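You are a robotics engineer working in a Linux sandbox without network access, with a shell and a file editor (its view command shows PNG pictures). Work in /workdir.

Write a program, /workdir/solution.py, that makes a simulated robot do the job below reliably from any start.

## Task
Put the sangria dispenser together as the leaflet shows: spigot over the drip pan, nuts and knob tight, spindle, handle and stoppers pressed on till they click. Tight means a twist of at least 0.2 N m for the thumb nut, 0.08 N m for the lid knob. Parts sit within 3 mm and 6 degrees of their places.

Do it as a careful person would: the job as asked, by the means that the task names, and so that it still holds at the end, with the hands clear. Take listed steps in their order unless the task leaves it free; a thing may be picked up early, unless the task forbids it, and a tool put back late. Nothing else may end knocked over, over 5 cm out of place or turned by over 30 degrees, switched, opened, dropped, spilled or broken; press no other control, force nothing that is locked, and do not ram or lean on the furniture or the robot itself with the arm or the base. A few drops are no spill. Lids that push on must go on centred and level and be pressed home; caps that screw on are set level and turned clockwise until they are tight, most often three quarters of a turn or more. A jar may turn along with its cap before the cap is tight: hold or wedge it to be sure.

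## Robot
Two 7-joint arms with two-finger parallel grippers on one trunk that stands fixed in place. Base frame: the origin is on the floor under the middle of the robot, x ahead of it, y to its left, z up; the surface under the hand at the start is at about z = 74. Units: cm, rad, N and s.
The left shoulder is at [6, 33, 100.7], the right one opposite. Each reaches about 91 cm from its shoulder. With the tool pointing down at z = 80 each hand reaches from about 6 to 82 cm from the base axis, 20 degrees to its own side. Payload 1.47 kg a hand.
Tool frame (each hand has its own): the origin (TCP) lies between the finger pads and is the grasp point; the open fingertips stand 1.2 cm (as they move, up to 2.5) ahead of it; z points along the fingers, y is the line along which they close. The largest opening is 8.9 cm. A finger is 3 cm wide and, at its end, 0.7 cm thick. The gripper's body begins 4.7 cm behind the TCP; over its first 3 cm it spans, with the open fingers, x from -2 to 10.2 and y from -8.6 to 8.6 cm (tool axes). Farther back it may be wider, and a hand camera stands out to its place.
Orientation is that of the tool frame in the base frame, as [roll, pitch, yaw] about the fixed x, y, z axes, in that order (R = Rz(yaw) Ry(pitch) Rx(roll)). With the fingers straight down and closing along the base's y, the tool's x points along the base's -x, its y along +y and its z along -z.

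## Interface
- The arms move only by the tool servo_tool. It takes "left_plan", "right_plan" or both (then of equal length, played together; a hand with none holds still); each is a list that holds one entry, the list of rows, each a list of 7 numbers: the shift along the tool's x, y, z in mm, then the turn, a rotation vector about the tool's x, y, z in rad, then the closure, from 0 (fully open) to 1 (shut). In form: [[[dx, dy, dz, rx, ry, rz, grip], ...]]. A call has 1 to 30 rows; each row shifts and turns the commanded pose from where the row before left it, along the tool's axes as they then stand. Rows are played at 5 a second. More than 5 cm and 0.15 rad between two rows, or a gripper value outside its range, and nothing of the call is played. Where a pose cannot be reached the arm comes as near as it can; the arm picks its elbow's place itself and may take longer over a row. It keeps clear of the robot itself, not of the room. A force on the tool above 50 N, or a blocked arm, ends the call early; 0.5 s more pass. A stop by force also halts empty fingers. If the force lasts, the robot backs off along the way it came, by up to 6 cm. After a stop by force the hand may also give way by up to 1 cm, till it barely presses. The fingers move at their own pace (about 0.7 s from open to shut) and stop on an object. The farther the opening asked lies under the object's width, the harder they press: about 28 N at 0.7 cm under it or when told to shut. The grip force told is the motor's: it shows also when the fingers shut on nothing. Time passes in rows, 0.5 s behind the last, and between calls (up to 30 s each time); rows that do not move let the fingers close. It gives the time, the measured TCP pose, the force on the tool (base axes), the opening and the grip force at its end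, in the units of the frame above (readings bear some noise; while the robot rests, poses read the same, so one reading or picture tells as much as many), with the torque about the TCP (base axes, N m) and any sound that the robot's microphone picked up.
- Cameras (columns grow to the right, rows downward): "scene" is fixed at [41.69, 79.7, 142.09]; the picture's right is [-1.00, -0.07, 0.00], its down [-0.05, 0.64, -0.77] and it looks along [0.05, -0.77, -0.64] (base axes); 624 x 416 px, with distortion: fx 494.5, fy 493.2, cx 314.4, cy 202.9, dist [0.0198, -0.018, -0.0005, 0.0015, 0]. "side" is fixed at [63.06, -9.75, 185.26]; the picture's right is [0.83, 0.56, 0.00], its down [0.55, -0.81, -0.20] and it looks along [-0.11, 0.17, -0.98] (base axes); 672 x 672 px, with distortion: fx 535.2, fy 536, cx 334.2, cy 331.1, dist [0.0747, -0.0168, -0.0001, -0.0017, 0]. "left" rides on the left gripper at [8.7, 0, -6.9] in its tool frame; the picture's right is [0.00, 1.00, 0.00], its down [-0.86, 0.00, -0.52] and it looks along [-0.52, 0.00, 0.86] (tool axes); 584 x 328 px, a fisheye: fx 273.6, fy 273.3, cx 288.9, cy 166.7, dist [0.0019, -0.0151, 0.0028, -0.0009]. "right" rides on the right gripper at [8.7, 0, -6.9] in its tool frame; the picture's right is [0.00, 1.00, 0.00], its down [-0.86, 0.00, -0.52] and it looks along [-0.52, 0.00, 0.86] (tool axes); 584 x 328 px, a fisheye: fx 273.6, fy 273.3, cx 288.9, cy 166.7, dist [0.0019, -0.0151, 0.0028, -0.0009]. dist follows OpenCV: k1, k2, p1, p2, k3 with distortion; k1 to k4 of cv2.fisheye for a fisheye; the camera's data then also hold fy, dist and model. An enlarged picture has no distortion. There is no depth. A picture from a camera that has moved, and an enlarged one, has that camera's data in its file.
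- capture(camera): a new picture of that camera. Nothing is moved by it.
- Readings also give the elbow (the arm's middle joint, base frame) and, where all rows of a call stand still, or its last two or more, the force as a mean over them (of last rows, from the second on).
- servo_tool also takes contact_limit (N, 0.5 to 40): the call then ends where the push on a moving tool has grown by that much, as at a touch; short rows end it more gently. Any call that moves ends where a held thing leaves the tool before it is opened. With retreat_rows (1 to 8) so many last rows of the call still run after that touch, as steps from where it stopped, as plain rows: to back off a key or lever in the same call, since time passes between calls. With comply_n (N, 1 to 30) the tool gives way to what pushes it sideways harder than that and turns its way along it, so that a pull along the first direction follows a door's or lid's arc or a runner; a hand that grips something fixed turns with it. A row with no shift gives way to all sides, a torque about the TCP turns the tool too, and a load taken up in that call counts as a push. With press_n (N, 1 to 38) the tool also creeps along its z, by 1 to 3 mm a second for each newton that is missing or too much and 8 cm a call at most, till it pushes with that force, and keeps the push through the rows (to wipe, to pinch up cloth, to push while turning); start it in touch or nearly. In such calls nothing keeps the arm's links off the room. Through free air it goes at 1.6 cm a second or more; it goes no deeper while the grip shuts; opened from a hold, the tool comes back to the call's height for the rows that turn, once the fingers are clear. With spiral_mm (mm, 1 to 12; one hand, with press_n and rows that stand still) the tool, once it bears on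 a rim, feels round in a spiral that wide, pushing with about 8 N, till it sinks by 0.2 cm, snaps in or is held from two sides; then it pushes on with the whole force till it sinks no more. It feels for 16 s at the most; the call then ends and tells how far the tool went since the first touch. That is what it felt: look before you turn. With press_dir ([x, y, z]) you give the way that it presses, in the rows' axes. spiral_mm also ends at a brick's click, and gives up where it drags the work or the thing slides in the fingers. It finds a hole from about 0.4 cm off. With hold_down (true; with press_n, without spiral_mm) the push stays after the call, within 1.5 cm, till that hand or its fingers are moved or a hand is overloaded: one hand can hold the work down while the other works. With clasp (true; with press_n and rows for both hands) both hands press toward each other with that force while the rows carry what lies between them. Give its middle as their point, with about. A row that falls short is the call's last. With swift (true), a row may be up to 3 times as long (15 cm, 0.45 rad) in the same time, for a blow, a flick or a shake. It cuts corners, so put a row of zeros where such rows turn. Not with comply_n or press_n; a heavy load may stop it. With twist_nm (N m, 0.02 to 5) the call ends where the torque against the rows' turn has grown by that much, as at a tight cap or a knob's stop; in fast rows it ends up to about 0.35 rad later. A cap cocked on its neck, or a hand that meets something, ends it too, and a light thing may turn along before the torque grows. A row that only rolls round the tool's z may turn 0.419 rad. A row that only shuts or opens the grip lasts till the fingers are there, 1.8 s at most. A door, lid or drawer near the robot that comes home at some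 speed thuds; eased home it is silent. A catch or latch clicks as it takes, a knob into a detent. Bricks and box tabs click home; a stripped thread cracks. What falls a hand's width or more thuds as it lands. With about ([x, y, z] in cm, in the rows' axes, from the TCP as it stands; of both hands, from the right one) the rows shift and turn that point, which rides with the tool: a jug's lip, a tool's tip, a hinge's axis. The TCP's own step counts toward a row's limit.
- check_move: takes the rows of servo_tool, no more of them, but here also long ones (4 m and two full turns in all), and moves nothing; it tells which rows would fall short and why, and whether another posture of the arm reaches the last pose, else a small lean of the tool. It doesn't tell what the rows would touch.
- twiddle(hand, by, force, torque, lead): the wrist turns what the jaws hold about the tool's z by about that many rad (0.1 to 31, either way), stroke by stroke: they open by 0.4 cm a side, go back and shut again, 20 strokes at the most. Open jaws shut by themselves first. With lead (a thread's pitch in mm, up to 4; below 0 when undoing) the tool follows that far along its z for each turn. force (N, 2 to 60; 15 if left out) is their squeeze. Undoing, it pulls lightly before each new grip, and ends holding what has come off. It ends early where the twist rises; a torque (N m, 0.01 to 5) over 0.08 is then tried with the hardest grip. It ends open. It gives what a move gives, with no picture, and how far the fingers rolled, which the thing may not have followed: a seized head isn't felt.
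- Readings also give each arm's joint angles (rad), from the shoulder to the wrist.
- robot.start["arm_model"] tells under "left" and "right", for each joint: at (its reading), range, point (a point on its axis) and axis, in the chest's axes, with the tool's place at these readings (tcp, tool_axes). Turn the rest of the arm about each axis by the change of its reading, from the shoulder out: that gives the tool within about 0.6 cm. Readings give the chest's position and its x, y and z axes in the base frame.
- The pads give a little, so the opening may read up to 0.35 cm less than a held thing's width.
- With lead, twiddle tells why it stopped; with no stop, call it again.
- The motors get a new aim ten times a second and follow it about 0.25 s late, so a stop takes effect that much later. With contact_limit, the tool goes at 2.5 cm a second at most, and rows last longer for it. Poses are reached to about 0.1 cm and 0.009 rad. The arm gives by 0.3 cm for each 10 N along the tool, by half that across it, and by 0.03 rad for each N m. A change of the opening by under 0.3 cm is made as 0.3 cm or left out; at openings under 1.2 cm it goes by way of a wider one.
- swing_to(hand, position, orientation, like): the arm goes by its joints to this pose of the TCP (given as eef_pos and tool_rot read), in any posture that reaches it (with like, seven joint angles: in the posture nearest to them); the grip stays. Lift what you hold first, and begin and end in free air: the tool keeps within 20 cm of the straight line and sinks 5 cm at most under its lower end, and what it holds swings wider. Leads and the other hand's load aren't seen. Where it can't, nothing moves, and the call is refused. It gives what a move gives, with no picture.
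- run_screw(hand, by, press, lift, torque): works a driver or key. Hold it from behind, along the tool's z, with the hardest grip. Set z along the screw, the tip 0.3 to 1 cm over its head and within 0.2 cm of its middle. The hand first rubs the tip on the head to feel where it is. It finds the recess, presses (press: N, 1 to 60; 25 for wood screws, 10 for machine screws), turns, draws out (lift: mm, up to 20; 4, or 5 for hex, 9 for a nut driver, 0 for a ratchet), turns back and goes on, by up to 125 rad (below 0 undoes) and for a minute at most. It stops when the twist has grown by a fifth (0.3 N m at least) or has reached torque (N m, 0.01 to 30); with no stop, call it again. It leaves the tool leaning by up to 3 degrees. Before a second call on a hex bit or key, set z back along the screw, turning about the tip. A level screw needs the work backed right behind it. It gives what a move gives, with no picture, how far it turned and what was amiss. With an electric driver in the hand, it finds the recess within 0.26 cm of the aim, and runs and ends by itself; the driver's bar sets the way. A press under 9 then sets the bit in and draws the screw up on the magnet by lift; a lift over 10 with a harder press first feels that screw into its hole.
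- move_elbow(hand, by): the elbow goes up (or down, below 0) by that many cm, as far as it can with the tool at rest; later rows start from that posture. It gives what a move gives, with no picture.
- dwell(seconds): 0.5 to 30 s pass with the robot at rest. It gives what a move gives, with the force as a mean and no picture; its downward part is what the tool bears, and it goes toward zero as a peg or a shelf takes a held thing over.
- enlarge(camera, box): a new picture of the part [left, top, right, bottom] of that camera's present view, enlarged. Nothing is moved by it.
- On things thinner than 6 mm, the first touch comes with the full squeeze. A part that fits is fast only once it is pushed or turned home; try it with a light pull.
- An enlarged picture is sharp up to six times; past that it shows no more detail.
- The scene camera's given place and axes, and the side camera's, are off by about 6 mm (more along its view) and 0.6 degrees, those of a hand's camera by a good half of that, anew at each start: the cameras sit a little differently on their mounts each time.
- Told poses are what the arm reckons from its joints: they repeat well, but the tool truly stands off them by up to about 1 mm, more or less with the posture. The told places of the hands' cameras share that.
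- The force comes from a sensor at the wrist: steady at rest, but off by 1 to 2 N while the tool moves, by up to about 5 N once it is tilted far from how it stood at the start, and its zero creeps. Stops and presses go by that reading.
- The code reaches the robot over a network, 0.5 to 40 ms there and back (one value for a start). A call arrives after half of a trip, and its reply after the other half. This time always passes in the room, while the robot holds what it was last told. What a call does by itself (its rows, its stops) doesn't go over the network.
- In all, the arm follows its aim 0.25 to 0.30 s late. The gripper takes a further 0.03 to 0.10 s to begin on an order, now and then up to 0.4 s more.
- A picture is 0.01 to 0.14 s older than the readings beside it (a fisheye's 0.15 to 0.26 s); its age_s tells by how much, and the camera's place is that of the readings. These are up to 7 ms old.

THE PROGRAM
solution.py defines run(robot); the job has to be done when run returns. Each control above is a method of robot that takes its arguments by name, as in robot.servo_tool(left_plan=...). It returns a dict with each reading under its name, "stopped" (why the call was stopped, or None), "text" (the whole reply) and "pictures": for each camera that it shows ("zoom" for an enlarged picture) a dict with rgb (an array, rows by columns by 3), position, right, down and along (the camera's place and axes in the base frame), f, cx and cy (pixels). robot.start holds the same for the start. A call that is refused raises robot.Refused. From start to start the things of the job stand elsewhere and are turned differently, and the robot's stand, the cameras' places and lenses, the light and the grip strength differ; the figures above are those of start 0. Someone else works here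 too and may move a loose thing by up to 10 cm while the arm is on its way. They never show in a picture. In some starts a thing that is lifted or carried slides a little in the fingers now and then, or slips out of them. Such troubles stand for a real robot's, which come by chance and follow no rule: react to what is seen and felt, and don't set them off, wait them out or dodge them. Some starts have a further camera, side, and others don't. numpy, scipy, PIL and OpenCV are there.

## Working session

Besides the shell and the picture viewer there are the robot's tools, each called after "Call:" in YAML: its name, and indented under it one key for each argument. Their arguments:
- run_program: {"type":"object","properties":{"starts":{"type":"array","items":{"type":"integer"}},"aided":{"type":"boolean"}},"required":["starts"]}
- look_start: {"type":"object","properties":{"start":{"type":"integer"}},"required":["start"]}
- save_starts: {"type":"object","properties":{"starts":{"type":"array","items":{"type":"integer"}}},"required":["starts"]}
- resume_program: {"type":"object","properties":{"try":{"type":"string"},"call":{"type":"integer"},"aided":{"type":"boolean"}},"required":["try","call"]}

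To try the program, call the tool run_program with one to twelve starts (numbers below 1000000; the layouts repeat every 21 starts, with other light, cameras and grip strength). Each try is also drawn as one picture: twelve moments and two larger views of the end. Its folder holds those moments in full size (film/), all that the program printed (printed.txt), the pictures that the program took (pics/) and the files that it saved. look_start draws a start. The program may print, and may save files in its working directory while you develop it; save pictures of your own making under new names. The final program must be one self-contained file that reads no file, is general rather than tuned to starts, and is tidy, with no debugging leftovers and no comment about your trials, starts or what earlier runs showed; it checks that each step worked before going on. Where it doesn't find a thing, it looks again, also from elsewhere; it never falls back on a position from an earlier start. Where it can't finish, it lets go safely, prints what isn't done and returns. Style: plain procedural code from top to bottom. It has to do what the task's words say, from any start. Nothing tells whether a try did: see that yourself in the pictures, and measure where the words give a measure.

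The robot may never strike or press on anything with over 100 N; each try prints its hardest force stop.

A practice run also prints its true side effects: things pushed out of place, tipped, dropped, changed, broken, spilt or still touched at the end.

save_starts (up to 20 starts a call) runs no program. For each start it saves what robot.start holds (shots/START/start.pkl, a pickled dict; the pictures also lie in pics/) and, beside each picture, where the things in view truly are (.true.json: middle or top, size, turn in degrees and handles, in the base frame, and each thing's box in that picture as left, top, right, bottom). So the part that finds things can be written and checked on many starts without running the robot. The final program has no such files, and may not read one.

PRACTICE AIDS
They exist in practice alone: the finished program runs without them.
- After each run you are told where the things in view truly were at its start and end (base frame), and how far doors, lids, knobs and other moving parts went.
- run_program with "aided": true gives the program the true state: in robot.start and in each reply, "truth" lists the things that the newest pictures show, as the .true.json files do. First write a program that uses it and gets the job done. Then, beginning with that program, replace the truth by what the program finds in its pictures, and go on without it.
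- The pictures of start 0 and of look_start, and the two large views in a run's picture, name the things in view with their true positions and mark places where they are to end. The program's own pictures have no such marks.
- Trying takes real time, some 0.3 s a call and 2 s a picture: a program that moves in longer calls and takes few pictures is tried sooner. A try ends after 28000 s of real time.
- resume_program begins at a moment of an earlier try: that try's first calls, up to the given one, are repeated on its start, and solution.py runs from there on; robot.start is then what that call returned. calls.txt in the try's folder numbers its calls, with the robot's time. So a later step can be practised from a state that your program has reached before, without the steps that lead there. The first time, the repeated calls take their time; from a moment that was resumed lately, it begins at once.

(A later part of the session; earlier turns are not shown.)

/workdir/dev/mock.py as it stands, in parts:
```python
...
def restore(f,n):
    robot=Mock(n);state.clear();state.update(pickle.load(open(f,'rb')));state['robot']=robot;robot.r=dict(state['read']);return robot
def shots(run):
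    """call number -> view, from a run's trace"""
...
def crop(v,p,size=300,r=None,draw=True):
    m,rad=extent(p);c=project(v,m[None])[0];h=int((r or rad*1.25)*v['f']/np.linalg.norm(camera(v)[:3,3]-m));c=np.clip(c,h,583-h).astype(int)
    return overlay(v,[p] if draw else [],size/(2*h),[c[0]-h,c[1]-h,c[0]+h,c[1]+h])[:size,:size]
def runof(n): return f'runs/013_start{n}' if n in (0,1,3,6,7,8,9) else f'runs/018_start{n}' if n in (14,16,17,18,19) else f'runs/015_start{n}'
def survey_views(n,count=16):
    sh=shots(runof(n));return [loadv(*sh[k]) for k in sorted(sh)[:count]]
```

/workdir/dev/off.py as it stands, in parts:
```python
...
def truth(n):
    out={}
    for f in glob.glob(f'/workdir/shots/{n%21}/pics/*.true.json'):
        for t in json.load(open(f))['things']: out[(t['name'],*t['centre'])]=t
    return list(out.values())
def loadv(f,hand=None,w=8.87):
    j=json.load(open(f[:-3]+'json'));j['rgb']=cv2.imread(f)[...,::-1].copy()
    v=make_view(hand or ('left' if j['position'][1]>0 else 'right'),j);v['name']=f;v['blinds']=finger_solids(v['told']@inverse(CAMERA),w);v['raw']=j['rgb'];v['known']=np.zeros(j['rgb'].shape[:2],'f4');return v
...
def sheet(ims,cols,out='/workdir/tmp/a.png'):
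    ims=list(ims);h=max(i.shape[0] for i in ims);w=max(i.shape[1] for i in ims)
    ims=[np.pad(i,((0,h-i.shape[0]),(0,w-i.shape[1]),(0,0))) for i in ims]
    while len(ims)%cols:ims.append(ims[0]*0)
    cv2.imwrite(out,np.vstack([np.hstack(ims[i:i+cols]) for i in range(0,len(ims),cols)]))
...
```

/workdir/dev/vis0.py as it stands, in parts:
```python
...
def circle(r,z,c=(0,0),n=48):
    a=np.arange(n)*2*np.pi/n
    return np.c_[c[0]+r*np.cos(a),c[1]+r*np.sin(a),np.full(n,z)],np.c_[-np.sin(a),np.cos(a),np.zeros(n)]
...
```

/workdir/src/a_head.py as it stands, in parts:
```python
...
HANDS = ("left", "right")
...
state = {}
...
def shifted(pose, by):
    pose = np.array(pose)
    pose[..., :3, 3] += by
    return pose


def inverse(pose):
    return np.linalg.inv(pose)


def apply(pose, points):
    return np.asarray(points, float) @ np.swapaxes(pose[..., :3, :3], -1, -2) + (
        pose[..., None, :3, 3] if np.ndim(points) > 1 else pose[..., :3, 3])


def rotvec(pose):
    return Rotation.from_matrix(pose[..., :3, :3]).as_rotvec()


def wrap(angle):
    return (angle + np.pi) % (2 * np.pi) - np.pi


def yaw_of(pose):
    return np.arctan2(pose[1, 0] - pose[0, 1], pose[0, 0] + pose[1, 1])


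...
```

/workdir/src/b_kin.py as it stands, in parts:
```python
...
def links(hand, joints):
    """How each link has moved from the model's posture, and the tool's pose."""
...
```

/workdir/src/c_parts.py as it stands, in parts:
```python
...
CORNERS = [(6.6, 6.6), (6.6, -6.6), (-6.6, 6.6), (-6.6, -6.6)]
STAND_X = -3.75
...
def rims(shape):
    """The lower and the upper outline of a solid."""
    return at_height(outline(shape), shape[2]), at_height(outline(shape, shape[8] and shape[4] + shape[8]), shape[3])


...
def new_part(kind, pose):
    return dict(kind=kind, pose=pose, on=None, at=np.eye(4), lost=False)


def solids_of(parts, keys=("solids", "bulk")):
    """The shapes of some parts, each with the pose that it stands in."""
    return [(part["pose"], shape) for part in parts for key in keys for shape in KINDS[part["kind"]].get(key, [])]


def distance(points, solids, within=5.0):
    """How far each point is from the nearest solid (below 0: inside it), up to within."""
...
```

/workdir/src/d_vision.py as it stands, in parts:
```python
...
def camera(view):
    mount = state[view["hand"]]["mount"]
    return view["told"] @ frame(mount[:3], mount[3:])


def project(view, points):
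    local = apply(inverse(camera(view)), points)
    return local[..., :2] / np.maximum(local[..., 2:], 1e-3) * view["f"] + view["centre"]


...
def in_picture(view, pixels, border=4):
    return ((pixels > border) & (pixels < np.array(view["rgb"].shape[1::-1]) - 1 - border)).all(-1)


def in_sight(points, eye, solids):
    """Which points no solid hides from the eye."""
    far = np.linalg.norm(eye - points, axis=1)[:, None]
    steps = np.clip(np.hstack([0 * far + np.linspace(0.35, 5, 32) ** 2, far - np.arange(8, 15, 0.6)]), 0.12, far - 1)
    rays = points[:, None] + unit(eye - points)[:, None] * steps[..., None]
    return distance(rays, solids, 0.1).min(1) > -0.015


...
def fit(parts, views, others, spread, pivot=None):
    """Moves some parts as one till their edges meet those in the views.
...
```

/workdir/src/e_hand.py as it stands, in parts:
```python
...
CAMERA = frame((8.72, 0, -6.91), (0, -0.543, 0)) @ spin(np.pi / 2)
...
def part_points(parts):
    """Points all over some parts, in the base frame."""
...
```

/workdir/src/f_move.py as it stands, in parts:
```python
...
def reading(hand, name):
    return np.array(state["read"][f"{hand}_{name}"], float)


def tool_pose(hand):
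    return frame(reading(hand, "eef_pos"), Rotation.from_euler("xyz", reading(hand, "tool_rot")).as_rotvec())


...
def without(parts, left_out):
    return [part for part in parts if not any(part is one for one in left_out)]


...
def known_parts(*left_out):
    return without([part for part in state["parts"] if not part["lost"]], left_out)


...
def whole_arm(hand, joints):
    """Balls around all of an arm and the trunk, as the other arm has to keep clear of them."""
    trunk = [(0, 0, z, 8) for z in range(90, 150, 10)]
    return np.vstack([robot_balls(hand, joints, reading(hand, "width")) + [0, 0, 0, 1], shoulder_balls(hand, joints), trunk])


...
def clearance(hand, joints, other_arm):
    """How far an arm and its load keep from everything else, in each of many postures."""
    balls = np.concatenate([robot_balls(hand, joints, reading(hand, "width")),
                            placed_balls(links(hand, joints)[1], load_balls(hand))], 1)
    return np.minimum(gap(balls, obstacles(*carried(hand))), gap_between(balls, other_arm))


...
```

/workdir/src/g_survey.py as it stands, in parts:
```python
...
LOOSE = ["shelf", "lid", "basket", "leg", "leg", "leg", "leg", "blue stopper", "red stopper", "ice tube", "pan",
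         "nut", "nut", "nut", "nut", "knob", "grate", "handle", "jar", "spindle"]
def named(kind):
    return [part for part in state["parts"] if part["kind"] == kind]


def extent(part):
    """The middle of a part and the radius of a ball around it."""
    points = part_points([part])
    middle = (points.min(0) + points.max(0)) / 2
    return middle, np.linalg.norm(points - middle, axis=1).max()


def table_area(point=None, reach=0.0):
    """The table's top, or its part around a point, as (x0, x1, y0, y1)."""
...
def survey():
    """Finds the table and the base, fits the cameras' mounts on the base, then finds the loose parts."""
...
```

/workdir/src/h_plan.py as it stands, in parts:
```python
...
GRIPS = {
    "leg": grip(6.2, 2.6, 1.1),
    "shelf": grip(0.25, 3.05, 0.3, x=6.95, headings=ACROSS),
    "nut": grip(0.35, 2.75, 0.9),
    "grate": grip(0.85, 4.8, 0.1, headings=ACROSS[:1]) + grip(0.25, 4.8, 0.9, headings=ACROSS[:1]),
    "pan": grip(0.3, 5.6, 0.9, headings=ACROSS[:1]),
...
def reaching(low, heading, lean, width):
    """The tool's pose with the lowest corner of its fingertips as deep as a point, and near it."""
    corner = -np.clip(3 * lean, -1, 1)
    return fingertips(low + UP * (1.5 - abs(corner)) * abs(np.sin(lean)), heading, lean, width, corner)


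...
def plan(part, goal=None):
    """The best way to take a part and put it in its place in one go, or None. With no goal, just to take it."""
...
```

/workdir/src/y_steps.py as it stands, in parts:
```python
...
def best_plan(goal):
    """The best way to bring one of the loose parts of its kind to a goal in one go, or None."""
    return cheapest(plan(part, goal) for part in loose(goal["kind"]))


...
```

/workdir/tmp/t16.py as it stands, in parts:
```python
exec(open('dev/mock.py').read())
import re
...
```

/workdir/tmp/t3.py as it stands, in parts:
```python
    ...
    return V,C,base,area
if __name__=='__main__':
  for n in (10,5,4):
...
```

```bash
cd /workdir && for n in 1 3 10 11; do echo == $n; ls -l --time-style=full-iso runs/019_start$n/ | awk '{print $7,$9}' | cut -c1-8,19- | tr '\n' ' '; done; ls -l --time-style=full-iso solution.py; nproc; ls runs/019_start10/pics | wc -l; sed -n 74,125p runs/019_start10/trace.txt | grep -v "dwell\|enlar" | cut -c1-220; grep " leg" runs/019_start10/log.txt | grep -v found | cut -c1-150 | head -30
```

```text
== 1
  00:00:00 calls.txt 09:33:27 end.pkl 09:34:26 film 00:00:00 film.png 09:33:27 log.txt 09:31:40 pics 09:33:27 printed.txt 09:24:28 s0.pkl 09:25:37 s1.pkl 09:26:43 s2.pkl 09:27:43 s3.pkl 09:28:51 s4.pkl 09:30:02 s5.pkl 09:19:11 solution.py 09:33:27 trace.txt == 3
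  00:00:00 calls.txt 09:29:00 end.pkl 09:29:36 film 00:00:00 film.png 09:29:00 log.txt 09:28:47 pics 09:29:00 printed.txt 09:23:58 s0.pkl 09:25:06 s1.pkl 09:26:22 s2.pkl 09:27:26 s3.pkl 09:28:26 s4.pkl 09:19:11 solution.py 09:29:00 trace.txt == 10
  00:00:00 calls.txt 09:50:13 end.pkl 09:50:49 film 00:00:00 film.png 09:50:13 log.txt 09:36:17 pics 09:50:13 printed.txt 09:23:38 s0.pkl 09:27:05 s1.pkl 09:28:06 s2.pkl 09:31:17 s3.pkl 09:32:29 s4.pkl 09:35:37 s5.pkl 09:19:08 solution.py 09:50:13 trace.txt == 11
  00:00:00 calls.txt 09:34:09 end.pkl 09:35:10 film 00:00:00 film.png 09:34:09 log.txt 09:33:31 pics 09:34:09 printed.txt 09:24:21 s0.pkl 09:26:23 s1.pkl 09:27:22 s2.pkl 09:28:24 s3.pkl 09:29:48 s4.pkl 09:30:58 s5.pkl 09:19:10 solution.py 09:34:09 trace.txt -rw-r--r-- 1 agent agent 82992 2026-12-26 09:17:41.717087390 +0000 solution.py
2
114
74 154.5 swing l 0  e[46.68, -10.94, 98.74] t[-3.14, 0.0, -0.858] w[0.1, -0.5, -0.4] t[0.05, 0.02, -0.01] w2.57 | 
78 156.8 servo l 1  e[46.66, -10.72, 99.01] t[3.141, -0.002, -0.866] w[-0.1, -0.2, -0.3] t[0.04, -0.03, 0.0] w2.57 | 
79 157.7 servo l 1  e[46.6, -10.71, 98.97] t[-3.136, -0.008, -0.865] w[0.1, -0.2, -0.3] t[0.04, 0.0, 0.0] w2.57 | 
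80 158.4 servo l 1  e[46.56, -10.8, 98.98] t[-3.136, -0.008, -0.865] w[0.1, -0.2, -0.5] t[0.04, 0.0, 0.0] w2.57 | 
81 159.3 servo l 1  e[46.69, -10.69, 98.94] t[3.142, -0.002, -0.857] w[0.0, -0.1, -0.5] t[0.02, 0.0, 0.01] w2.57 | 
82 165.2 servo l 30 {'contact_limit': 8} e[46.6, -10.68, 89.06] t[-3.138, -0.005, -0.866] w[-2.1, 0.8, -0.9] t[0.05, 0.05, 0.0] w2.57 | stopped in row 27 (left hand): the force on the tool changed by as much as was asked
83 185.4 servo l 3 {'spiral_mm': 4, 'press_n': 8, 'press_dir': [-0.004999979166692674, 0.0035926009533263498, 0.9999810465337445]} e[46.7, -10.5, 84.99] t[-3.138, -0.044, -0.874] w[8.5, -11.4, 3.9] t[-0.09, -0.07, 0.0] w
84 202.4 servo l 3 {'spiral_mm': 4, 'press_n': 8, 'press_dir': [-0.043985804040905255, 0.003589168741141789, 0.9990257088336729]} e[46.71, -10.62, 84.95] t[-3.131, -0.005, -0.871] w[11.4, -5.6, 3.9] t[-0.14, 0.0, -0.01] 
85 205.5 servo l 12  e[45.99, -10.71, 98.36] t[-3.138, 0.014, -0.864] w[0.3, -0.2, -0.4] t[0.02, 0.04, 0.01] w2.48 | 
89 207.6 servo l 1  e[46.42, -10.46, 99.13] t[3.128, -0.016, -0.852] w[-0.1, -0.3, -0.3] t[0.05, -0.03, 0.01] w2.48 | 
90 210.1 servo l 30 {'contact_limit': 8} e[46.49, -10.5, 97.46] t[3.128, -0.016, -0.852] w[0.3, -0.2, 0.2] t[0.01, 0.0, 0.0] w2.48 | stopped in row 10 (left hand): the force on the tool changed by as much as was asked; t
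91 221.8 servo l 3 {'spiral_mm': 4, 'press_n': 8, 'press_dir': [-0.015999317342071228, -0.013590495261053524, 0.9997796358613967]} e[46.47, -10.26, 89.5] t[3.128, -0.017, -0.846] w[-0.1, -0.2, -0.3] t[0.01, 0.04, 0.01] w
92 224.8 servo l 12 {'contact_limit': 8} e[46.43, -10.29, 84.95] t[3.128, -0.017, -0.846] w[-1.6, -1.2, 5.6] t[0.09, 0.08, 0.01] w2.48 | 
93 226.6 servo l 1  e[46.43, -10.29, 84.95] t[3.129, -0.017, -0.846] w[0.5, 0.0, 0.2] t[0.02, 0.07, 0.01] w3.49 | 
94 227.8 servo l 3  e[46.5, -10.08, 92.56] t[3.131, -0.007, -0.847] w[0.5, 0.0, -0.2] t[0.0, 0.06, 0.0] w3.49 | 
97 232.9 servo l 1  e[46.52, -10.1, 92.58] t[3.131, -0.007, -0.847] w[0.5, 0.1, 0.1] t[-0.01, 0.06, 0.0] w4.61 | 
98 234.6 swing l 0  e[52.71, 31.82, 101.07] t[3.14, 0.002, -0.262] w[0.4, -0.1, 0.0] t[0.02, 0.05, 0.01] w4.61 | 
99 236.5 swing l 0  e[57.67, 31.6, 90.64] t[3.141, 0.002, -0.264] w[0.4, 0.2, 0.0] t[-0.02, 0.06, 0.01] w4.61 | 
102 240.8 servo l 7 {'contact_limit': 4} e[57.48, 31.8, 83.89] t[3.141, 0.004, -0.264] w[0.7, 0.1, 0.0] t[0.0, 0.09, 0.01] w4.61 | 
103 241.6 servo l 1  e[57.52, 31.67, 84.01] t[3.141, -0.007, -0.255] w[0.4, 0.1, 0.0] t[-0.01, 0.05, 0.01] w4.61 | 
104 242.5 servo l 1  e[57.53, 31.77, 83.83] t[3.141, 0.004, -0.264] w[0.5, 0.0, 0.0] t[0.02, 0.06, 0.01] w4.61 | 
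105 243.4 servo l 1  e[57.49, 31.72, 83.93] t[-3.141, -0.007, -0.262] w[0.4, -0.2, 0.0] t[0.03, 0.06, 0.01] w4.61 | 
106 245.0 servo l 5 {'contact_limit': 4} e[57.49, 31.71, 82.6] t[3.14, 0.003, -0.262] w[0.5, -0.1, 0.0] t[0.03, 0.06, 0.01] w4.61 | 
107 245.9 servo l 1  e[57.48, 31.72, 82.64] t[3.14, 0.003, -0.262] w[0.5, -0.2, 0.0] t[0.05, 0.06, 0.01] w2.6 | 
108 247.5 servo l 5  e[57.48, 31.68, 86.66] t[3.14, 0.005, -0.262] w[0.3, 0.0, -0.2] t[0.02, 0.03, 0.0] w2.6 | 
109 248.9 swing l 0  e[46.89, 31.84, 106.39] t[3.124, 0.003, -0.264] w[0.5, 0.1, -0.7] t[0.0, 0.08, -0.01] w2.6 | 
110 250.3 swing l 0  e[43.84, 2.15, 98.73] t[-3.141, 0.004, -0.587] w[0.4, 0.0, -0.1] t[-0.01, 0.05, 0.0] w2.6 | 
114 252.4 servo l 1  e[43.74, 2.61, 98.87] t[3.133, 0.007, -0.584] w[0.5, -0.1, -0.3] t[0.02, 0.07, 0.0] w2.6 | 
115 253.2 servo l 1  e[43.74, 2.53, 98.86] t[-3.14, 0.002, -0.585] w[0.3, -0.3, -0.3] t[0.04, 0.04, 0.0] w2.6 | 
116 253.9 servo l 1  e[43.86, 2.64, 98.85] t[3.133, 0.007, -0.586] w[0.5, -0.1, -0.2] t[0.02, 0.06, 0.01] w2.6 | 
117 254.7 servo l 1  e[43.74, 2.66, 98.83] t[3.133, 0.007, -0.586] w[0.4, -0.2, 0.0] t[0.04, 0.05, 0.01] w2.6 | 
118 261.2 servo l 30 {'contact_limit': 8} e[43.67, 2.64, 86.22] t[3.14, 0.011, -0.584] w[-1.1, 3.7, 1.5] t[-0.01, 0.04, 0.0] w2.6 | 
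119 263.0 servo l 6 {'contact_limit': 8} e[43.66, 2.65, 84.39] t[3.14, 0.011, -0.586] w[0.5, 0.6, -0.4] t[0.04, 0.07, 0.01] w2.6 | 
120 264.0 servo l 1  e[43.66, 2.65, 84.4] t[3.14, 0.011, -0.586] w[0.3, -0.1, 0.1] t[0.03, 0.05, 0.01] w3.49 | 
121 265.1 servo l 3  e[43.74, 2.59, 92.39] t[3.14, 0.009, -0.584] w[0.4, -0.1, 0.0] t[0.03, 0.05, 0.0] w3.49 | 
124 269.6 servo l 1  e[43.74, 2.54, 92.4] t[3.14, 0.007, -0.587] w[0.3, -0.1, 0.0] t[0.02, 0.04, 0.0] w4.61 | 
125 271.3 swing l 0  e[57.07, 30.66, 102.27] t[3.141, -0.001, -0.789] w[0.3, 0.0, 0.0] t[0.01, 0.04, 0.0] w4.61 | 
123/60 STEP 0 leg
123/60 JOB leg -> base left cost 0.780 tilt 0.000 lean 0.000 [55.618 26.166 74.   ] [ 46.688 -10.872  75.8  ]
140/65 refit leg 0.690 [ 0.039 -0.152  0.   ] [-0. -0. -0.]
149/71 take leg left False 2.57 2.600 [-0.018  0.037 -0.035]
156/76 refit leg 0.790 [ 0.043 -0.101 -0.167] [ 0.001  0.005 -0.   ]
165/82 lower leg [-0.028  0.076  4.373] [-2.1  0.8 -0.9]
185/83 lower leg [ 0.294 -0.01   0.315] [  8.5 -11.4   3.9]
206/87 refit leg 0.740 [ 0.046  0.077 -0.165] [ 0.019 -0.006 -0.   ]
210/90 lower leg [ 0.083 -0.032 12.609] [ 0.3 -0.2  0.2]
225/92 lower leg [0.03  0.172 0.1  ] [-1.6 -1.2  5.6]
229/96 check leg 0.800 [-0.098  0.214 -0.024] [-0.  0.  0.]
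229/96 STEP 1 leg
229/96 JOB leg -> base left cost 0.746 tilt 0.000 lean 0.000 [57.688 31.682 74.   ] [43.874  2.25  75.8  ]
238/101 refit leg 0.680 [-0.195  0.033 -0.   ] [ 0. -0.  0.]
246/107 take leg left False 2.6 2.600 [-0.014 -0.001  0.045]
251/112 refit leg 0.780 [ 0.023 -0.059 -0.111] [ 0.001 -0.005 -0.   ]
263/119 lower leg [-0.129  0.1   -0.162] [ 0.5  0.6 -0.4]
266/123 check leg 0.820 [-0.07   0.031 -0.277] [ 0. -0.  0.]
266/123 STEP 2 leg
266/123 JOB leg -> base left cost 0.745 tilt 0.000 lean 0.000 [62.209 30.352 74.   ] [ 33.448 -13.036  75.8  ]
273/128 refit leg 0.650 [ 0.238  0.078 -0.   ] [ 0. -0. -0.]
282/134 take leg left False 2.6 2.600 [ 0.017 -0.03  -0.005]
289/139 refit leg 0.660 [ 0.104 -0.259 -0.048] [-0.043 -0.01  -0.   ]
302/146 lower leg [0.002 0.081 0.578] [0.8 0.3 0.8]
319/147 lower leg [ 0.027 -0.042  0.507] [-3.1  3.8 15.1]
339/151 refit leg 0.780 [ 0.014 -0.171 -0.335] [-0.027 -0.002  0.   ]
352/158 lower leg [0.024 0.033 0.159] [0.7 0.7 0.5]
355/162 check leg 0.790 [-0.01   0.098 -0.22 ] [-0.  0.  0.]
355/162 STEP 3 leg
355/162 JOB leg -> base left cost 0.904 tilt 0.000 lean 0.000 [65.071 25.05  74.   ] [30.804  0.192 75.8  ]
```

```bash
cd /workdir && cat > tmp/v1.py <<'EOF'
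exec(open('dev/mock.py').read())
run=sys.argv[1];sh=shots(run)
ims=[]
for c in map(int,sys.argv[3:]):
    k=max(k for k in sh if k<=c);im=cv2.imread(sh[k][0]);im=(255*(im/255.)**0.7).astype(np.uint8);S=int(sys.argv[2]);im=cv2.resize(im,(S,S),interpolation=cv2.INTER_AREA)
    cv2.putText(im,str(k),(5,20),0,0.6,(0,255,255),2);ims.append(im)
sheet(ims,min(len(ims),1200//S))
EOF
python tmp/v1.py runs/019_start10 300 76 112 139 151 206 207 220 221; sed -n 134,158p runs/019_start10/trace.txt | grep -v "dwell\|enlar" | cut -c1-20,75-220 | head -0;  sed -n 201,230p runs/019_start10/trace.txt | grep -v "dwell\|enlar" | sed 's/, .press_dir[^}]*//' | cut -c1-230
```

```text
201 417.4 servo r 1  e[39.48, 16.51, 76.77] t[3.141, -0.009, 1.561] w[0.0, 0.0, 1.7] t[-0.15, -0.02, -0.01] w3.08 | 
202 418.8 servo r 4  e[39.46, 16.4, 80.69] t[-3.138, 0.007, 1.56] w[0.0, -0.1, -1.7] t[0.0, -0.13, 0.0] w3.08 | 
203 420.7 swing r 0  e[38.05, 13.96, 93.31] t[3.134, 0.012, 1.561] w[0.2, 0.1, -1.5] t[-0.03, -0.1, 0.0] w3.08 | 
204 423.3 swing r 0  e[39.74, -11.92, 92.8] t[3.14, 0.004, 0.18] w[0.0, 0.1, -1.6] t[-0.15, -0.01, 0.0] w3.08 | 
209 426.5 servo r 1  e[39.49, -11.91, 92.86] t[3.124, -0.033, 0.175] w[-0.1, 2.0, -0.9] t[0.03, 0.06, -0.14] w3.08 | 
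210 427.3 servo r 1  e[39.57, -11.88, 92.86] t[3.119, -0.024, 0.183] w[-0.2, 2.9, 0.8] t[0.31, 0.2, -0.24] w3.08 | 
211 428.0 servo r 1  e[39.57, -11.87, 92.83] t[3.115, -0.037, 0.185] w[-1.3, 4.3, 0.3] t[0.35, 0.19, -0.25] w3.08 | 
212 428.8 servo r 1  e[39.52, -11.92, 92.81] t[3.112, -0.026, 0.178] w[-0.5, 4.3, 0.4] t[0.28, 0.21, -0.29] w3.08 | 
213 430.3 servo r 18 {'contact_limit': 8} e[39.65, -12.0, 91.72] t[3.112, -0.037, 0.187] w[0.2, 2.4, -0.8] t[0.06, -0.08, 0.06] w3.04 | stopped in row 5 (right hand): the force on the tool changed by as much as was asked; the comm
214 436.4 servo r 3 {'spiral_mm': 4, 'press_n': 8} e[39.36, -11.93, 89.56] t[3.096, -0.077, 0.178] w[-0.1, 1.9, -1.3] t[-0.05, -0.06, -0.02] w3.08 | the right tool went since the first touch: [-0.3, 0.1, -2.1] stopped in row 3 (ri
215 438.0 servo r 7 {'contact_limit': 8} e[39.53, -11.9, 88.6] t[3.1, -0.072, 0.181] w[-0.6, 0.5, -1.1] t[-0.03, -0.03, 0.0] w3.08 | stopped in row 6 (right hand): the force on the tool changed by as much as was asked; the command
216 455.2 servo r 3 {'spiral_mm': 4, 'press_n': 8} e[39.22, -12.13, 88.48] t[3.096, -0.072, 0.15] w[-0.2, 1.2, 5.2] t[-0.09, -0.07, 0.13] w3.08 | the right tool went since the first touch: [-0.27, -0.25, -0.1]
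217 456.5 servo r 5 {'contact_limit': 8} e[39.21, -12.22, 88.47] t[3.096, -0.072, 0.152] w[-0.6, 0.0, 0.6] t[0.21, -0.08, 0.08] w3.08 | stopped in row 4 (right hand): the force on the tool changed by as much as was asked; the comm
218 458.3 servo r 6  e[39.5, -11.91, 92.79] t[3.108, -0.026, 0.176] w[0.1, 0.0, -1.6] t[-0.14, -0.02, 0.0] w3.04 | 
223 460.6 servo r 1  e[39.31, -12.15, 93.22] t[3.114, -0.077, 0.168] w[-0.1, 0.0, -1.8] t[-0.15, -0.02, 0.0] w3.04 | 
224 461.3 servo r 1  e[39.34, -11.99, 93.2] t[3.107, -0.084, 0.168] w[0.2, 0.2, -1.9] t[-0.16, 0.01, -0.01] w3.04 | 
225 462.1 servo r 1  e[39.32, -12.15, 93.16] t[3.107, -0.075, 0.167] w[0.3, 0.2, -1.7] t[-0.16, 0.02, -0.01] w3.04 | 
226 462.9 servo r 1  e[39.33, -12.01, 93.21] t[3.107, -0.075, 0.167] w[0.2, -0.3, -1.8] t[-0.1, 0.0, 0.0] w3.04 | 
227 466.2 servo r 18 {'contact_limit': 8} e[39.34, -12.07, 89.88] t[3.105, -0.084, 0.168] w[-0.7, -0.2, 0.1] t[-0.14, 0.06, -0.02] w3.04 | stopped in row 14 (right hand): the force on the tool changed by as much as was asked; the 
228 471.7 servo r 3 {'spiral_mm': 4, 'press_n': 8} e[39.2, -12.13, 88.48] t[3.115, -0.091, 0.162] w[0.0, -0.3, -0.9] t[-0.03, -0.01, 0.01] w3.04 | the right tool went since the first touch: [-0.15, -0.04, -1.4] stopped in row 3 (r
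229 473.1 servo r 1  e[39.21, -12.12, 88.47] t[3.115, -0.091, 0.162] w[0.2, 0.1, 0.0] t[-0.04, 0.03, 0.0] w4.0 | 
230 474.2 servo r 3  e[38.46, -12.0, 96.52] t[3.117, -0.094, 0.162] w[0.2, -0.1, 0.1] t[-0.01, 0.03, -0.01] w4.0 | 
```

View /workdir/tmp/a.png

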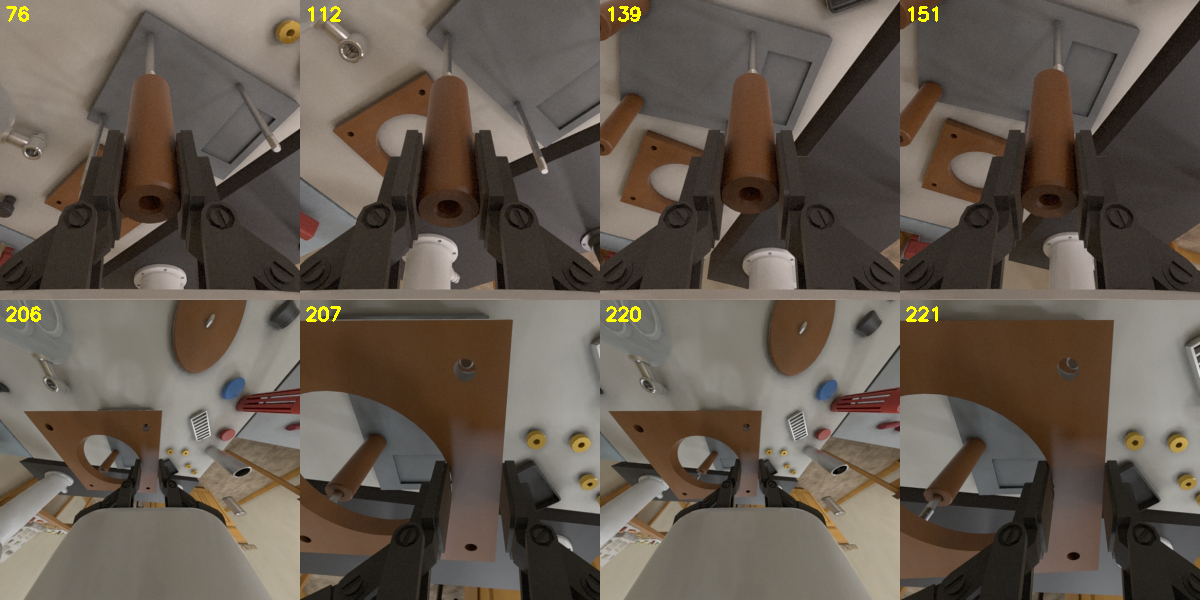

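```bash
cd /workdir && cat > tmp/v2.py <<'EOF'
exec(open('dev/mock.py').read())
def inhand(run,n,calls,kind,T0):
    restore(run+'/s1.pkl',n);sh=shots(run)
    for cs in calls:
        vs=[loadv(*sh[c]) for c in cs];tool=vs[0]['told']@inverse(CAMERA)
        p=new_part(kind,tool@T0)
        for sp in ([0.3,0.05,0.8,0.01,0.12,0.01],[0.0,0.05,0.8,0.01,0.12,0.0]):
            pose,q=fit([p],vs,[],sp,tool);d=inverse(tool)@pose@inverse(T0)
            print(kind,cs,round(q,2),d[:3,3],rotvec(d),end=' | ')
        print()
g=lambda k,w,i=0:inverse(reaching(np.array(GRIPS[k][i]['at']),GRIPS[k][i]['heading'],0,w))
inhand('runs/019_start10',10,[[76],[87],[112],[139],[151],[176]],'leg',g('leg',2.6))
inhand('runs/019_start10',10,[[205,206],[219,220]],'shelf',g('shelf',3.05,0))
inhand('runs/019_start10',10,[[205,206],[219,220]],'shelf',g('shelf',3.05,1))
inhand('runs/019_start10',10,[[250]],'nut',g('nut',2.75))
inhand('runs/019_start11',11,[[243],[286]],'nut',g('nut',2.75))
inhand('runs/019_start3',3,[[78],[106],[134],[157]],'leg',g('leg',2.6))
restore('runs/019_start3/end.pkl',3);h='right'
q=reading(h,'joint angles');print(q,clearance(h,q[None],whole_arm('left',reading('left','joint angles'))))
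for by in (0.05,0.1,0.25,0.5):
    j=q+by*np.array([0,-1,0,0,0,1,0]);print(by,links(h,j)[1][:3,3]-links(h,q)[1][:3,3],clearance(h,j[None],whole_arm('left',reading('left','joint angles'))))
EOF
python tmp/v2.py
```

```text
leg [76] 0.75 [ 0.116 -0.007  0.159] [ 0.004  0.029 -0.   ] | leg [76] 0.75 [ 0.    -0.005  0.346] [-0.002  0.002  0.   ] | 
leg [87] 0.76 [-0.217  0.009  0.705] [-0.002  0.011 -0.   ] | leg [87] 0.69 [-0.     0.034  0.504] [ 0.008  0.    -0.   ] | 
leg [112] 0.8 [ 0.024 -0.006  0.039] [0.005 0.004 0.   ] | leg [112] 0.79 [ 0.    -0.008  0.053] [0.005 0.006 0.   ] | 
leg [139] 0.7 [-0.186 -0.022  0.28 ] [-0.002  0.038 -0.   ] | leg [139] 0.74 [-0.    -0.025  0.738] [-0.002 -0.008  0.   ] | 
leg [151] 0.73 [-0.251  0.017  1.066] [ 0.001  0.043 -0.   ] | leg [151] 0.7 [-0.     0.049  1.419] [ 0.007 -0.007  0.   ] | 
leg [176] 0.74 [-0.175  0.047  0.374] [ 0.006  0.028 -0.   ] | leg [176] 0.76 [-0.    -0.022  0.278] [-0.004  0.011 -0.   ] | Traceback (most recent call last):
  File "/workdir/tmp/v2.py", line 13, in <module>
    inhand('runs/019_start10',10,[[205,206],[219,220]],'shelf',g('shelf',3.05,0))
    ~~~~~~^^^^^^^^^^^^^^^^^^^^^^^^^^^^^^^^^^^^^^^^^^^^^^^^^^^^^^^^^^^^^^^^^^^^^^^
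  File "/workdir/tmp/v2.py", line 5, in inhand
    vs=[loadv(*sh[c]) for c in cs];tool=vs[0]['told']@inverse(CAMERA)
               ~~^^^
KeyError: 205
```

```bash
cd /workdir && sed -i 's/\[\[205,206\],\[219,220\]\]/[[206],[220]]/' tmp/v2.py && python tmp/v2.py | tail -n +7; sed -n 204,208p runs/019_start10/trace.txt | cut -c1-100
```

```text
shelf [206] 0.76 [0.061 0.004 1.35 ] [-0.007 -0.011 -0.004] | shelf [206] 0.73 [ 0.    -0.     1.378] [-0.006 -0.007 -0.   ] | 
shelf [220] 0.9 [ 0.249 -0.038  0.364] [ 0.029 -0.077 -0.006] | shelf [220] 0.5 [ 0.    -0.027  0.863] [ 0.005  0.038 -0.   ] | 
shelf [206] 0.43 [ 0.213 -0.026 -0.689] [-0.004 -0.071  0.003] | shelf [206] 0.4 [0.    0.019 0.364] [0.001 0.03  0.   ] | 
shelf [220] 0.44 [ 0.18  -0.015 -0.894] [-0.004 -0.016 -0.012] | shelf [220] 0.4 [ 0.    -0.013 -0.435] [0.006 0.035 0.   ] | 
nut [250] 0.66 [-0.254  0.003  0.192] [0.006 0.005 0.   ] | nut [250] 0.57 [-0.    -0.022 -0.055] [ 0.006  0.016 -0.   ] | 
nut [243] 0.61 [-0.155 -0.062  0.367] [-0.001 -0.031 -0.   ] | nut [243] 0.52 [-0.    -0.063  0.179] [ 0.004 -0.007  0.   ] | 
nut [286] 0.6 [-0.227 -0.042  0.384] [ 0.001 -0.031  0.   ] | nut [286] 0.54 [ 0.    -0.041  0.095] [0.005 0.013 0.   ] | 
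leg [78] 0.74 [-0.261  0.088  0.363] [0.003 0.024 0.   ] | leg [78] 0.74 [0.    0.117 0.222] [0.004 0.001 0.   ] | 
leg [106] 0.78 [-0.218 -0.011  0.188] [-0.004  0.017  0.   ] | leg [106] 0.72 [-0.    -0.006  0.153] [-0.003 -0.01   0.   ] | 
leg [134] 0.65 [0.055 0.038 0.242] [-0.003  0.002 -0.   ] | leg [134] 0.73 [-0.     0.13   0.169] [0.01  0.012 0.   ] | 
leg [157] 0.82 [0.094 0.126 0.207] [ 0.011 -0.013  0.   ] | leg [157] 0.77 [0.    0.119 0.264] [ 0.01  -0.004 -0.   ] | 
[ 1.072  0.885  0.045  1.194 -0.04   1.07  -0.45 ] [2.079]
0.05 [-0.093 -0.296  2.976] [2.178]
0.1 [-0.256 -0.722  5.933] [2.368]
0.25 [-1.163 -2.773 14.618] [3.]
0.5 [-4.007 -8.644 28.044] [3.]
204 423.3 swing r 0  e[39.74, -11.92, 92.8] t[3.14, 0.004, 0.18] w[0.0, 0.1, -1.6] t[-0.15, -0.01, 0
205 424.3 dwell 
206 424.3 enlar r 0 {'box': [0, 28, 300, 328]} e[39.75, -11.92, 92.8] t[3.14, 0.004, 0.18] w[0.0, 0.
207 424.3 enlar r 0 {'box': [118, 28, 418, 328]} e[39.75, -11.92, 92.8] t[3.14, 0.004, 0.18] w[0.0, 
208 424.3 enlar r 0 {'box': [32, 17, 332, 317]} e[39.75, -11.92, 92.8] t[3.14, 0.004, 0.18] w[0.0, 0
```

```bash
cd /workdir && cat > tmp/v3.py <<'EOF'
exec(open('dev/mock.py').read())
restore('runs/019_start3/s4.pkl',3);g=state['steps'][4];job=best_plan(g);above=job['above'];print(job['joints'],above)
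restore('runs/019_start3/end.pkl',3);h='right'
oa=whole_arm('left',reading('left','joint angles'))
q=reading(h,'joint angles');r=np.array([0,-1,0,0,0,1,0])
for by in (0,0.1,0.25,0.5):
    j=above+by*r;print(by,links(h,j)[1][:3,3],clearance(h,j[None],oa))
for a in (0.25,0.5):
  for b in (0.1,0.25,0.5):
    st=np.linspace(q+a*r,above+b*r,20);print(a,b,clearance(h,st,oa).round(1))
print(tool_pose('left')[:3,3])
EOF
python tmp/v3.py
```

```text
[ 1.1    0.829  0.     1.172  0.     1.141 -0.474] [0.872 0.448 0.    1.556 0.    1.137 0.84 ]
0 [44.207 12.424 92.812] [2.345]
0.1 [42.962 10.943 97.895] [3.]
0.25 [ 40.499   8.011 105.095] [3.]
0.5 [ 34.952   1.409 115.569] [3.]
0.25 0.1 [3. 3. 3. 3. 3. 3. 3. 3. 3. 3. 3. 3. 3. 3. 3. 3. 3. 3. 3. 3.]
0.25 0.25 [3. 3. 3. 3. 3. 3. 3. 3. 3. 3. 3. 3. 3. 3. 3. 3. 3. 3. 3. 3.]
0.25 0.5 [3. 3. 3. 3. 3. 3. 3. 3. 3. 3. 3. 3. 3. 3. 3. 3. 3. 3. 3. 3.]
0.5 0.1 [3. 3. 3. 3. 3. 3. 3. 3. 3. 3. 3. 3. 3. 3. 3. 3. 3. 3. 3. 3.]
0.5 0.25 [3. 3. 3. 3. 3. 3. 3. 3. 3. 3. 3. 3. 3. 3. 3. 3. 3. 3. 3. 3.]
0.5 0.5 [3. 3. 3. 3. 3. 3. 3. 3. 3. 3. 3. 3. 3. 3. 3. 3. 3. 3. 3. 3.]
[ 30.03  48.05 114.05]
```

```bash
cd /workdir && cat > tmp/p4.py <<'EOF'
exec(open('dev/mock.py').read())
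for n in map(int,sys.argv[1:]):
    restore(runof(n)+'/survey.pkl',n)
    for p in state['parts']:p['at']=np.eye(4)
    if n==14:
        for p in state['parts']:p['lost']=False
    base=named('base')[0];P=base['pose'].copy();x0=table_area()[0]
    rods=apply(P,[(STAND_X+x,y,0) for x,y in CORNERS]);far=max(min(np.linalg.norm((r-state[h]['points'][0])[:2]) for h in HANDS) for r in rods)
    front=part_points([base])[:,0].min()
    los=[p for p in state['parts'] if p['kind'] in LOOSE]
    hits=[]
    for p in los:
        pts=part_points([p])
        for d in np.arange(0,16):
            if distance(pts*[1,1,0]+[0,0,75],solids_of([new_part('base',shifted(P,[-d,0,0]))])).min()<0.7: hits.append((p['kind'][:5],int(d)));break
    bad=[p for p in los if not plan(p)];out=[]
    for p in bad:
        for d in (3,6,9,12,15):
            base['pose']=shifted(P,[-d,0,0]);j=plan(p);base['pose']=P
            if j:break
        out.append((p['kind'][:5],p['pose'][:2,3].round().tolist(),d if j else 'X'))
    print(n,P[:2,3].round(1),'yaw %.2f far %.1f room %.1f'%(wrap(yaw_of(P)-np.pi),far,front-x0),hits,'BAD',out,flush=True)
EOF
(python tmp/p4.py 0 1 2 3 4 5 6 7 8 9 > tmp/o1 2>&1 & python tmp/p4.py 10 11 12 13 14 15 16 17 18 19 > tmp/o2 2>&1; wait); cat tmp/o1 tmp/o2
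```

```text
0 [52.7  0.8] yaw 0.00 far 63.2 room 10.8 [] BAD []
1 [58.5  5.6] yaw 0.05 far 71.1 room 11.6 [('leg', 10), ('nut', 3), ('spind', 6)] BAD []
2 [62.7 -4.1] yaw -0.00 far 73.7 room 10.9 [('pan', 2), ('spind', 3)] BAD [('grate', [80.0, 1.0], 'X'), ('handl', [53.0, -24.0], 'X')]
3 [48.3  5.6] yaw -3.11 far 55.5 room 6.2 [('nut', 2)] BAD []
4 [52.9 -5.3] yaw 0.02 far 65.2 room 10.9 [('grate', 2)] BAD []
5 [ 52.  -12.8] yaw 0.09 far 62.2 room 9.6 [('leg', 4)] BAD [('handl', [67.0, -17.0], 3)]
6 [55.8  2.3] yaw 0.01 far 66.8 room 8.6 [('leg', 5), ('spind', 3)] BAD []
7 [57.8  0.8] yaw 0.00 far 67.9 room 11.1 [('nut', 4), ('nut', 4)] BAD []
8 [54.5 -3.2] yaw -0.02 far 66.2 room 12.4 [('leg', 6), ('blue ', 3)] BAD []
9 [52.5  4.5] yaw 0.03 far 65.0 room 10.1 [('nut', 3)] BAD []
10 [35.3 -6.3] yaw 0.19 far 49.2 room 2.1 [] BAD []
11 [ 52.1 -12.8] yaw 0.08 far 62.3 room 10.0 [('leg', 4), ('nut', 3)] BAD []
12 [52.4  6.3] yaw -0.01 far 65.3 room 10.4 [('leg', 6), ('nut', 4), ('spind', 5)] BAD []
13 [64.5 -3.3] yaw -0.10 far 76.0 room 11.5 [('pan', 3)] BAD []
14 [55.7 -7.7] yaw -0.03 far 68.0 room 8.8 [('handl', 6)] BAD []
15 [ 54.8 -17.1] yaw 0.11 far 62.9 room 12.1 [('nut', 8)] BAD [('handl', [52.0, -53.0], 'X'), ('spind', [74.0, -7.0], 'X')]
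16 [59.9 -4.6] yaw 0.14 far 69.9 room 12.0 [('leg', 4), ('spind', 6)] BAD []
17 [54.2  1.2] yaw -3.13 far 58.2 room 7.1 [('handl', 4)] BAD [('knob', [77.0, 32.0], 'X'), ('grate', [81.0, -38.0], 'X')]
18 [59.9 -3.9] yaw -0.05 far 71.6 room 13.0 [('blue ', 4), ('nut', 6)] BAD []
19 [57.8  0.8] yaw 0.00 far 67.8 room 10.8 [('nut', 5)] BAD []
```

```bash
cd /workdir && cat tmp/p3.py; cat > tmp/m1.py <<'EOF'
exec(open('dev/mock.py').read())
def drawmap(title,S=5):
    im=np.full((75*S,95*S,3),235,np.uint8);c=state['table'][0]['pose'][:2,3]
    px=lambda P:np.int32(np.c_[(c[1]+47-P[:,1])*S,(c[0]+38-P[:,0])*S])
    for pose,sh in solids_of(state['table'],['marks']): cv2.polylines(im,[px(apply(pose,rims(sh)[1]))],True,(0,0,0))
    for p in known_parts():
        for pose,sh in solids_of([p],['solids','bulk'] if p['kind']!='leaflet' else ['solids']):
            cv2.polylines(im,[cv2.convexHull(px(apply(pose,np.vstack(rims(sh)))))],True,(0,0,200) if p['kind'] in('spindle','handle','grate','knob') else (120,60,0))
        cv2.putText(im,p['kind'][:3],tuple(px(p['pose'][None,:2,3])[0].tolist()),0,0.35,(0,0,0))
    for h in HANDS: cv2.circle(im,tuple(px(state[h]['points'][:1])[0].tolist()),72*S,(0,160,0))
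    cv2.putText(im,str(title),(5,15),0,0.6,(0,0,0),2);return im
if __name__=='__main__' and len(sys.argv)>1 and sys.argv[0].endswith('m1.py'):
    ims=[]
    for n in map(int,sys.argv[1:]):
        restore(runof(n)+'/survey.pkl',n);ims.append(drawmap(n))
    sheet(ims,3)
EOF
python tmp/m1.py 2 15 17 13 5 0
```

```text
exec(open('dev/mock.py').read())
def why(part):
    turns = part["pose"] @ symmetries(part, part["pose"])
    for hand in HANDS:
        best=[]
        for one in grasps(part):
            tools = turns @ one["pose"];ways=np.stack([backed(tools, by) for by in (BACK, 4, 2, 0)] + [shifted(tools, 4 * UP)], 1)
            w=min(OPEN,one['width']+one['spare']);S=obstacles(*family(part))
            F=placed_balls(ways,finger_balls(w));f=gap(F,S[1:]).min(1);fl=(F[...,2]-F[...,3]).min((1,2))-74
            B=placed_balls(ways,body_balls(w));b=gap(B,S).min(1)
            q,room=solve(hand,ways[:,3]);a=gap(arm_balls(hand,q),S)
            for i in range(len(ways)):best.append((min(f[i]-.08,fl[i]-.12,b[i]-.2,a[i],room[i]*5-.4),round(float(np.arccos(-ways[i,3,2,2])),2),*np.round([f[i],fl[i],b[i],a[i],room[i]],2).tolist()))
        best.sort(reverse=True);print('  ',hand,[b[1:] for b in best[:3]])
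for n,kind in ((0,'handle'),(2,'grate'),(15,'spindle'),(13,'ice tube')):
    restore(runof(n)+'/survey.pkl',n)
    for p in state['parts']:p['at']=np.eye(4)
    steps=leaflet_steps();p=named(kind)[0];print(n,kind,p['pose'][:3,3],p['pose'][:3,2],yaw_of(p['pose']),'base',named('base')[0]['pose'][:2,3],'leaflet',named('leaflet')[0]['pose'][:2,3])
    j=plan(p);print(' now',j and j['cost']);why(p)
    g=[g for g in steps if g['kind']==kind][0]
    print(' access',foresee(steps,kind,lambda:access(g)))
```

View /workdir/tmp/a.png

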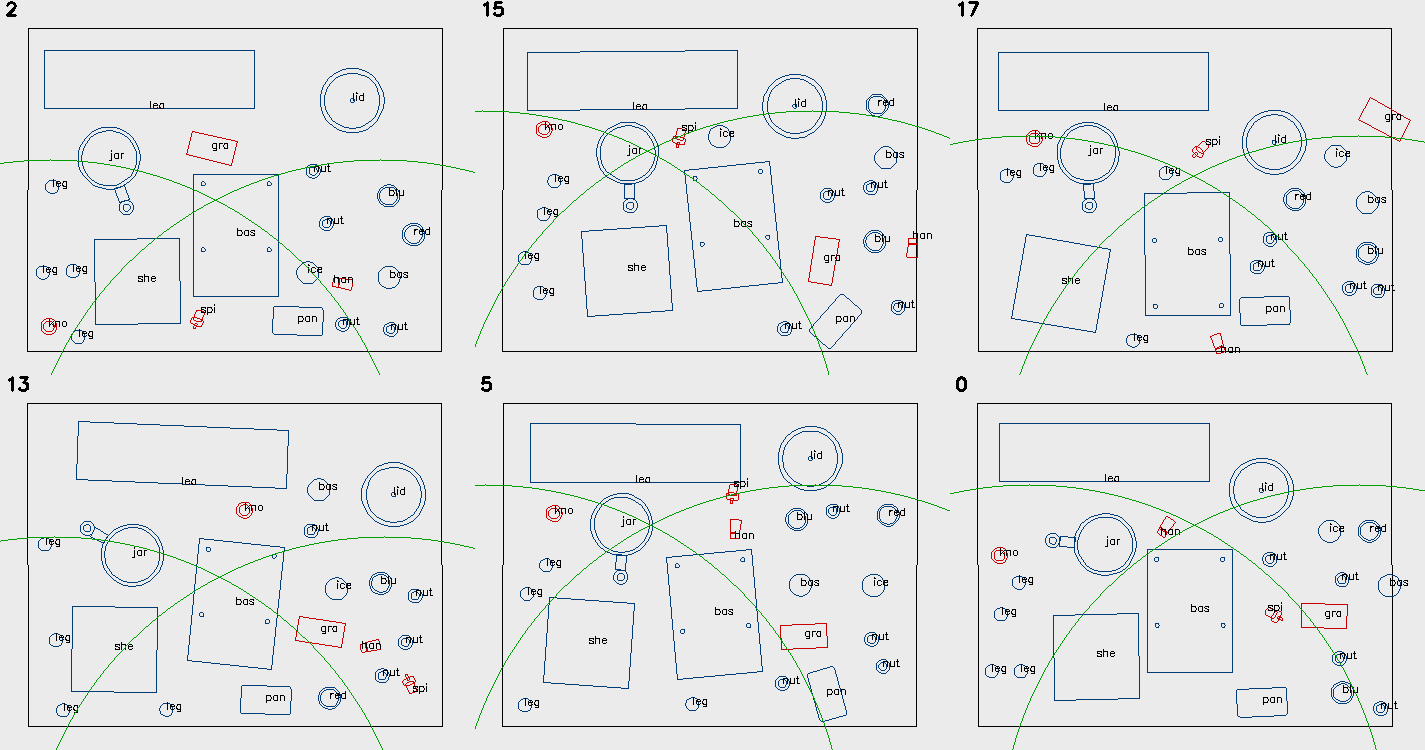

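```bash
cd /workdir && cat > tmp/m2.py <<'EOF'
exec(open('dev/mock.py').read())
NM={'grate':'drip grate','pan':'drip pan','nut':'thumb nut','leg':'wooden leg','lid':'wooden lid','shelf':'wooden shelf','ice tube':'ice tube','basket':'fruit basket'}
ims=[]
for n in range(20):
    restore(runof(n)+'/survey.pkl',n);T=truth(n);bad=[]
    for p in state['parts']:
        if p['kind'] in NM:
            c=[t['centre'] for t in T if t['name']==NM[p['kind']]]
            d=min([np.hypot(*(np.array(x[:2])-p['pose'][:2,3])) for x in c] or [-1])
            if d>0.6 or d<0: bad.append((p['kind'],p['pose'][:2,3].round().tolist(),round(d,1),c if len(c)==1 else len(c)))
    if bad:print(n,bad)
    V=survey_views(n,99)
    for k in ('spindle','handle','knob'):
        p=named(k)[0];m=extent(p)[0]
        vs=[v for v in V if in_picture(v,project(v,m[None]),20)[0] and apply(inverse(camera(v)),m)[2]>0 and in_sight(m[None]+[0,0,1.5],camera(v)[:3,3],solids_of(without(state['parts'],[p]),['solids'])+v['blinds'])[0]]
        v=max(vs,key=lambda v:v['f']/np.linalg.norm(camera(v)[:3,3]-m)) if vs else V[0]
        im=crop(v,p,100,r=3.5,draw=False);cv2.putText(im,f'{n}{k[0]}',(2,12),0,0.45,(0,0,255));ims.append(im)
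sheet(ims,12)
EOF
python tmp/m2.py; grep -h "grate" runs/018_start17/log.txt | cut -c1-260;  grep -h "handle" runs/015_start15/log.txt | cut -c1-260
```

```text
72/44 found grate [([81.2, -38.2], np.float64(0.43), 0.74)]
67/43 found handle [([52.4, -53.1], np.float64(0.28), 0.73), ([48.8, -52.5], np.float64(0.25), 0.61), ([47.8, -52.1], np.float64(0.2), 0.58)]
102/49 confirm handle [ 52.393 -53.076] 2 [([52.3, -53.0], [-1.0, 0.0], np.float64(0.28), 0.61), ([53.4, -52.9], [-1.0, -0.0], np.float64(0.2), 0.35), ([48.7, -52.6], [1.0, -0.1], np.float64(0.18), 0.35)]
```

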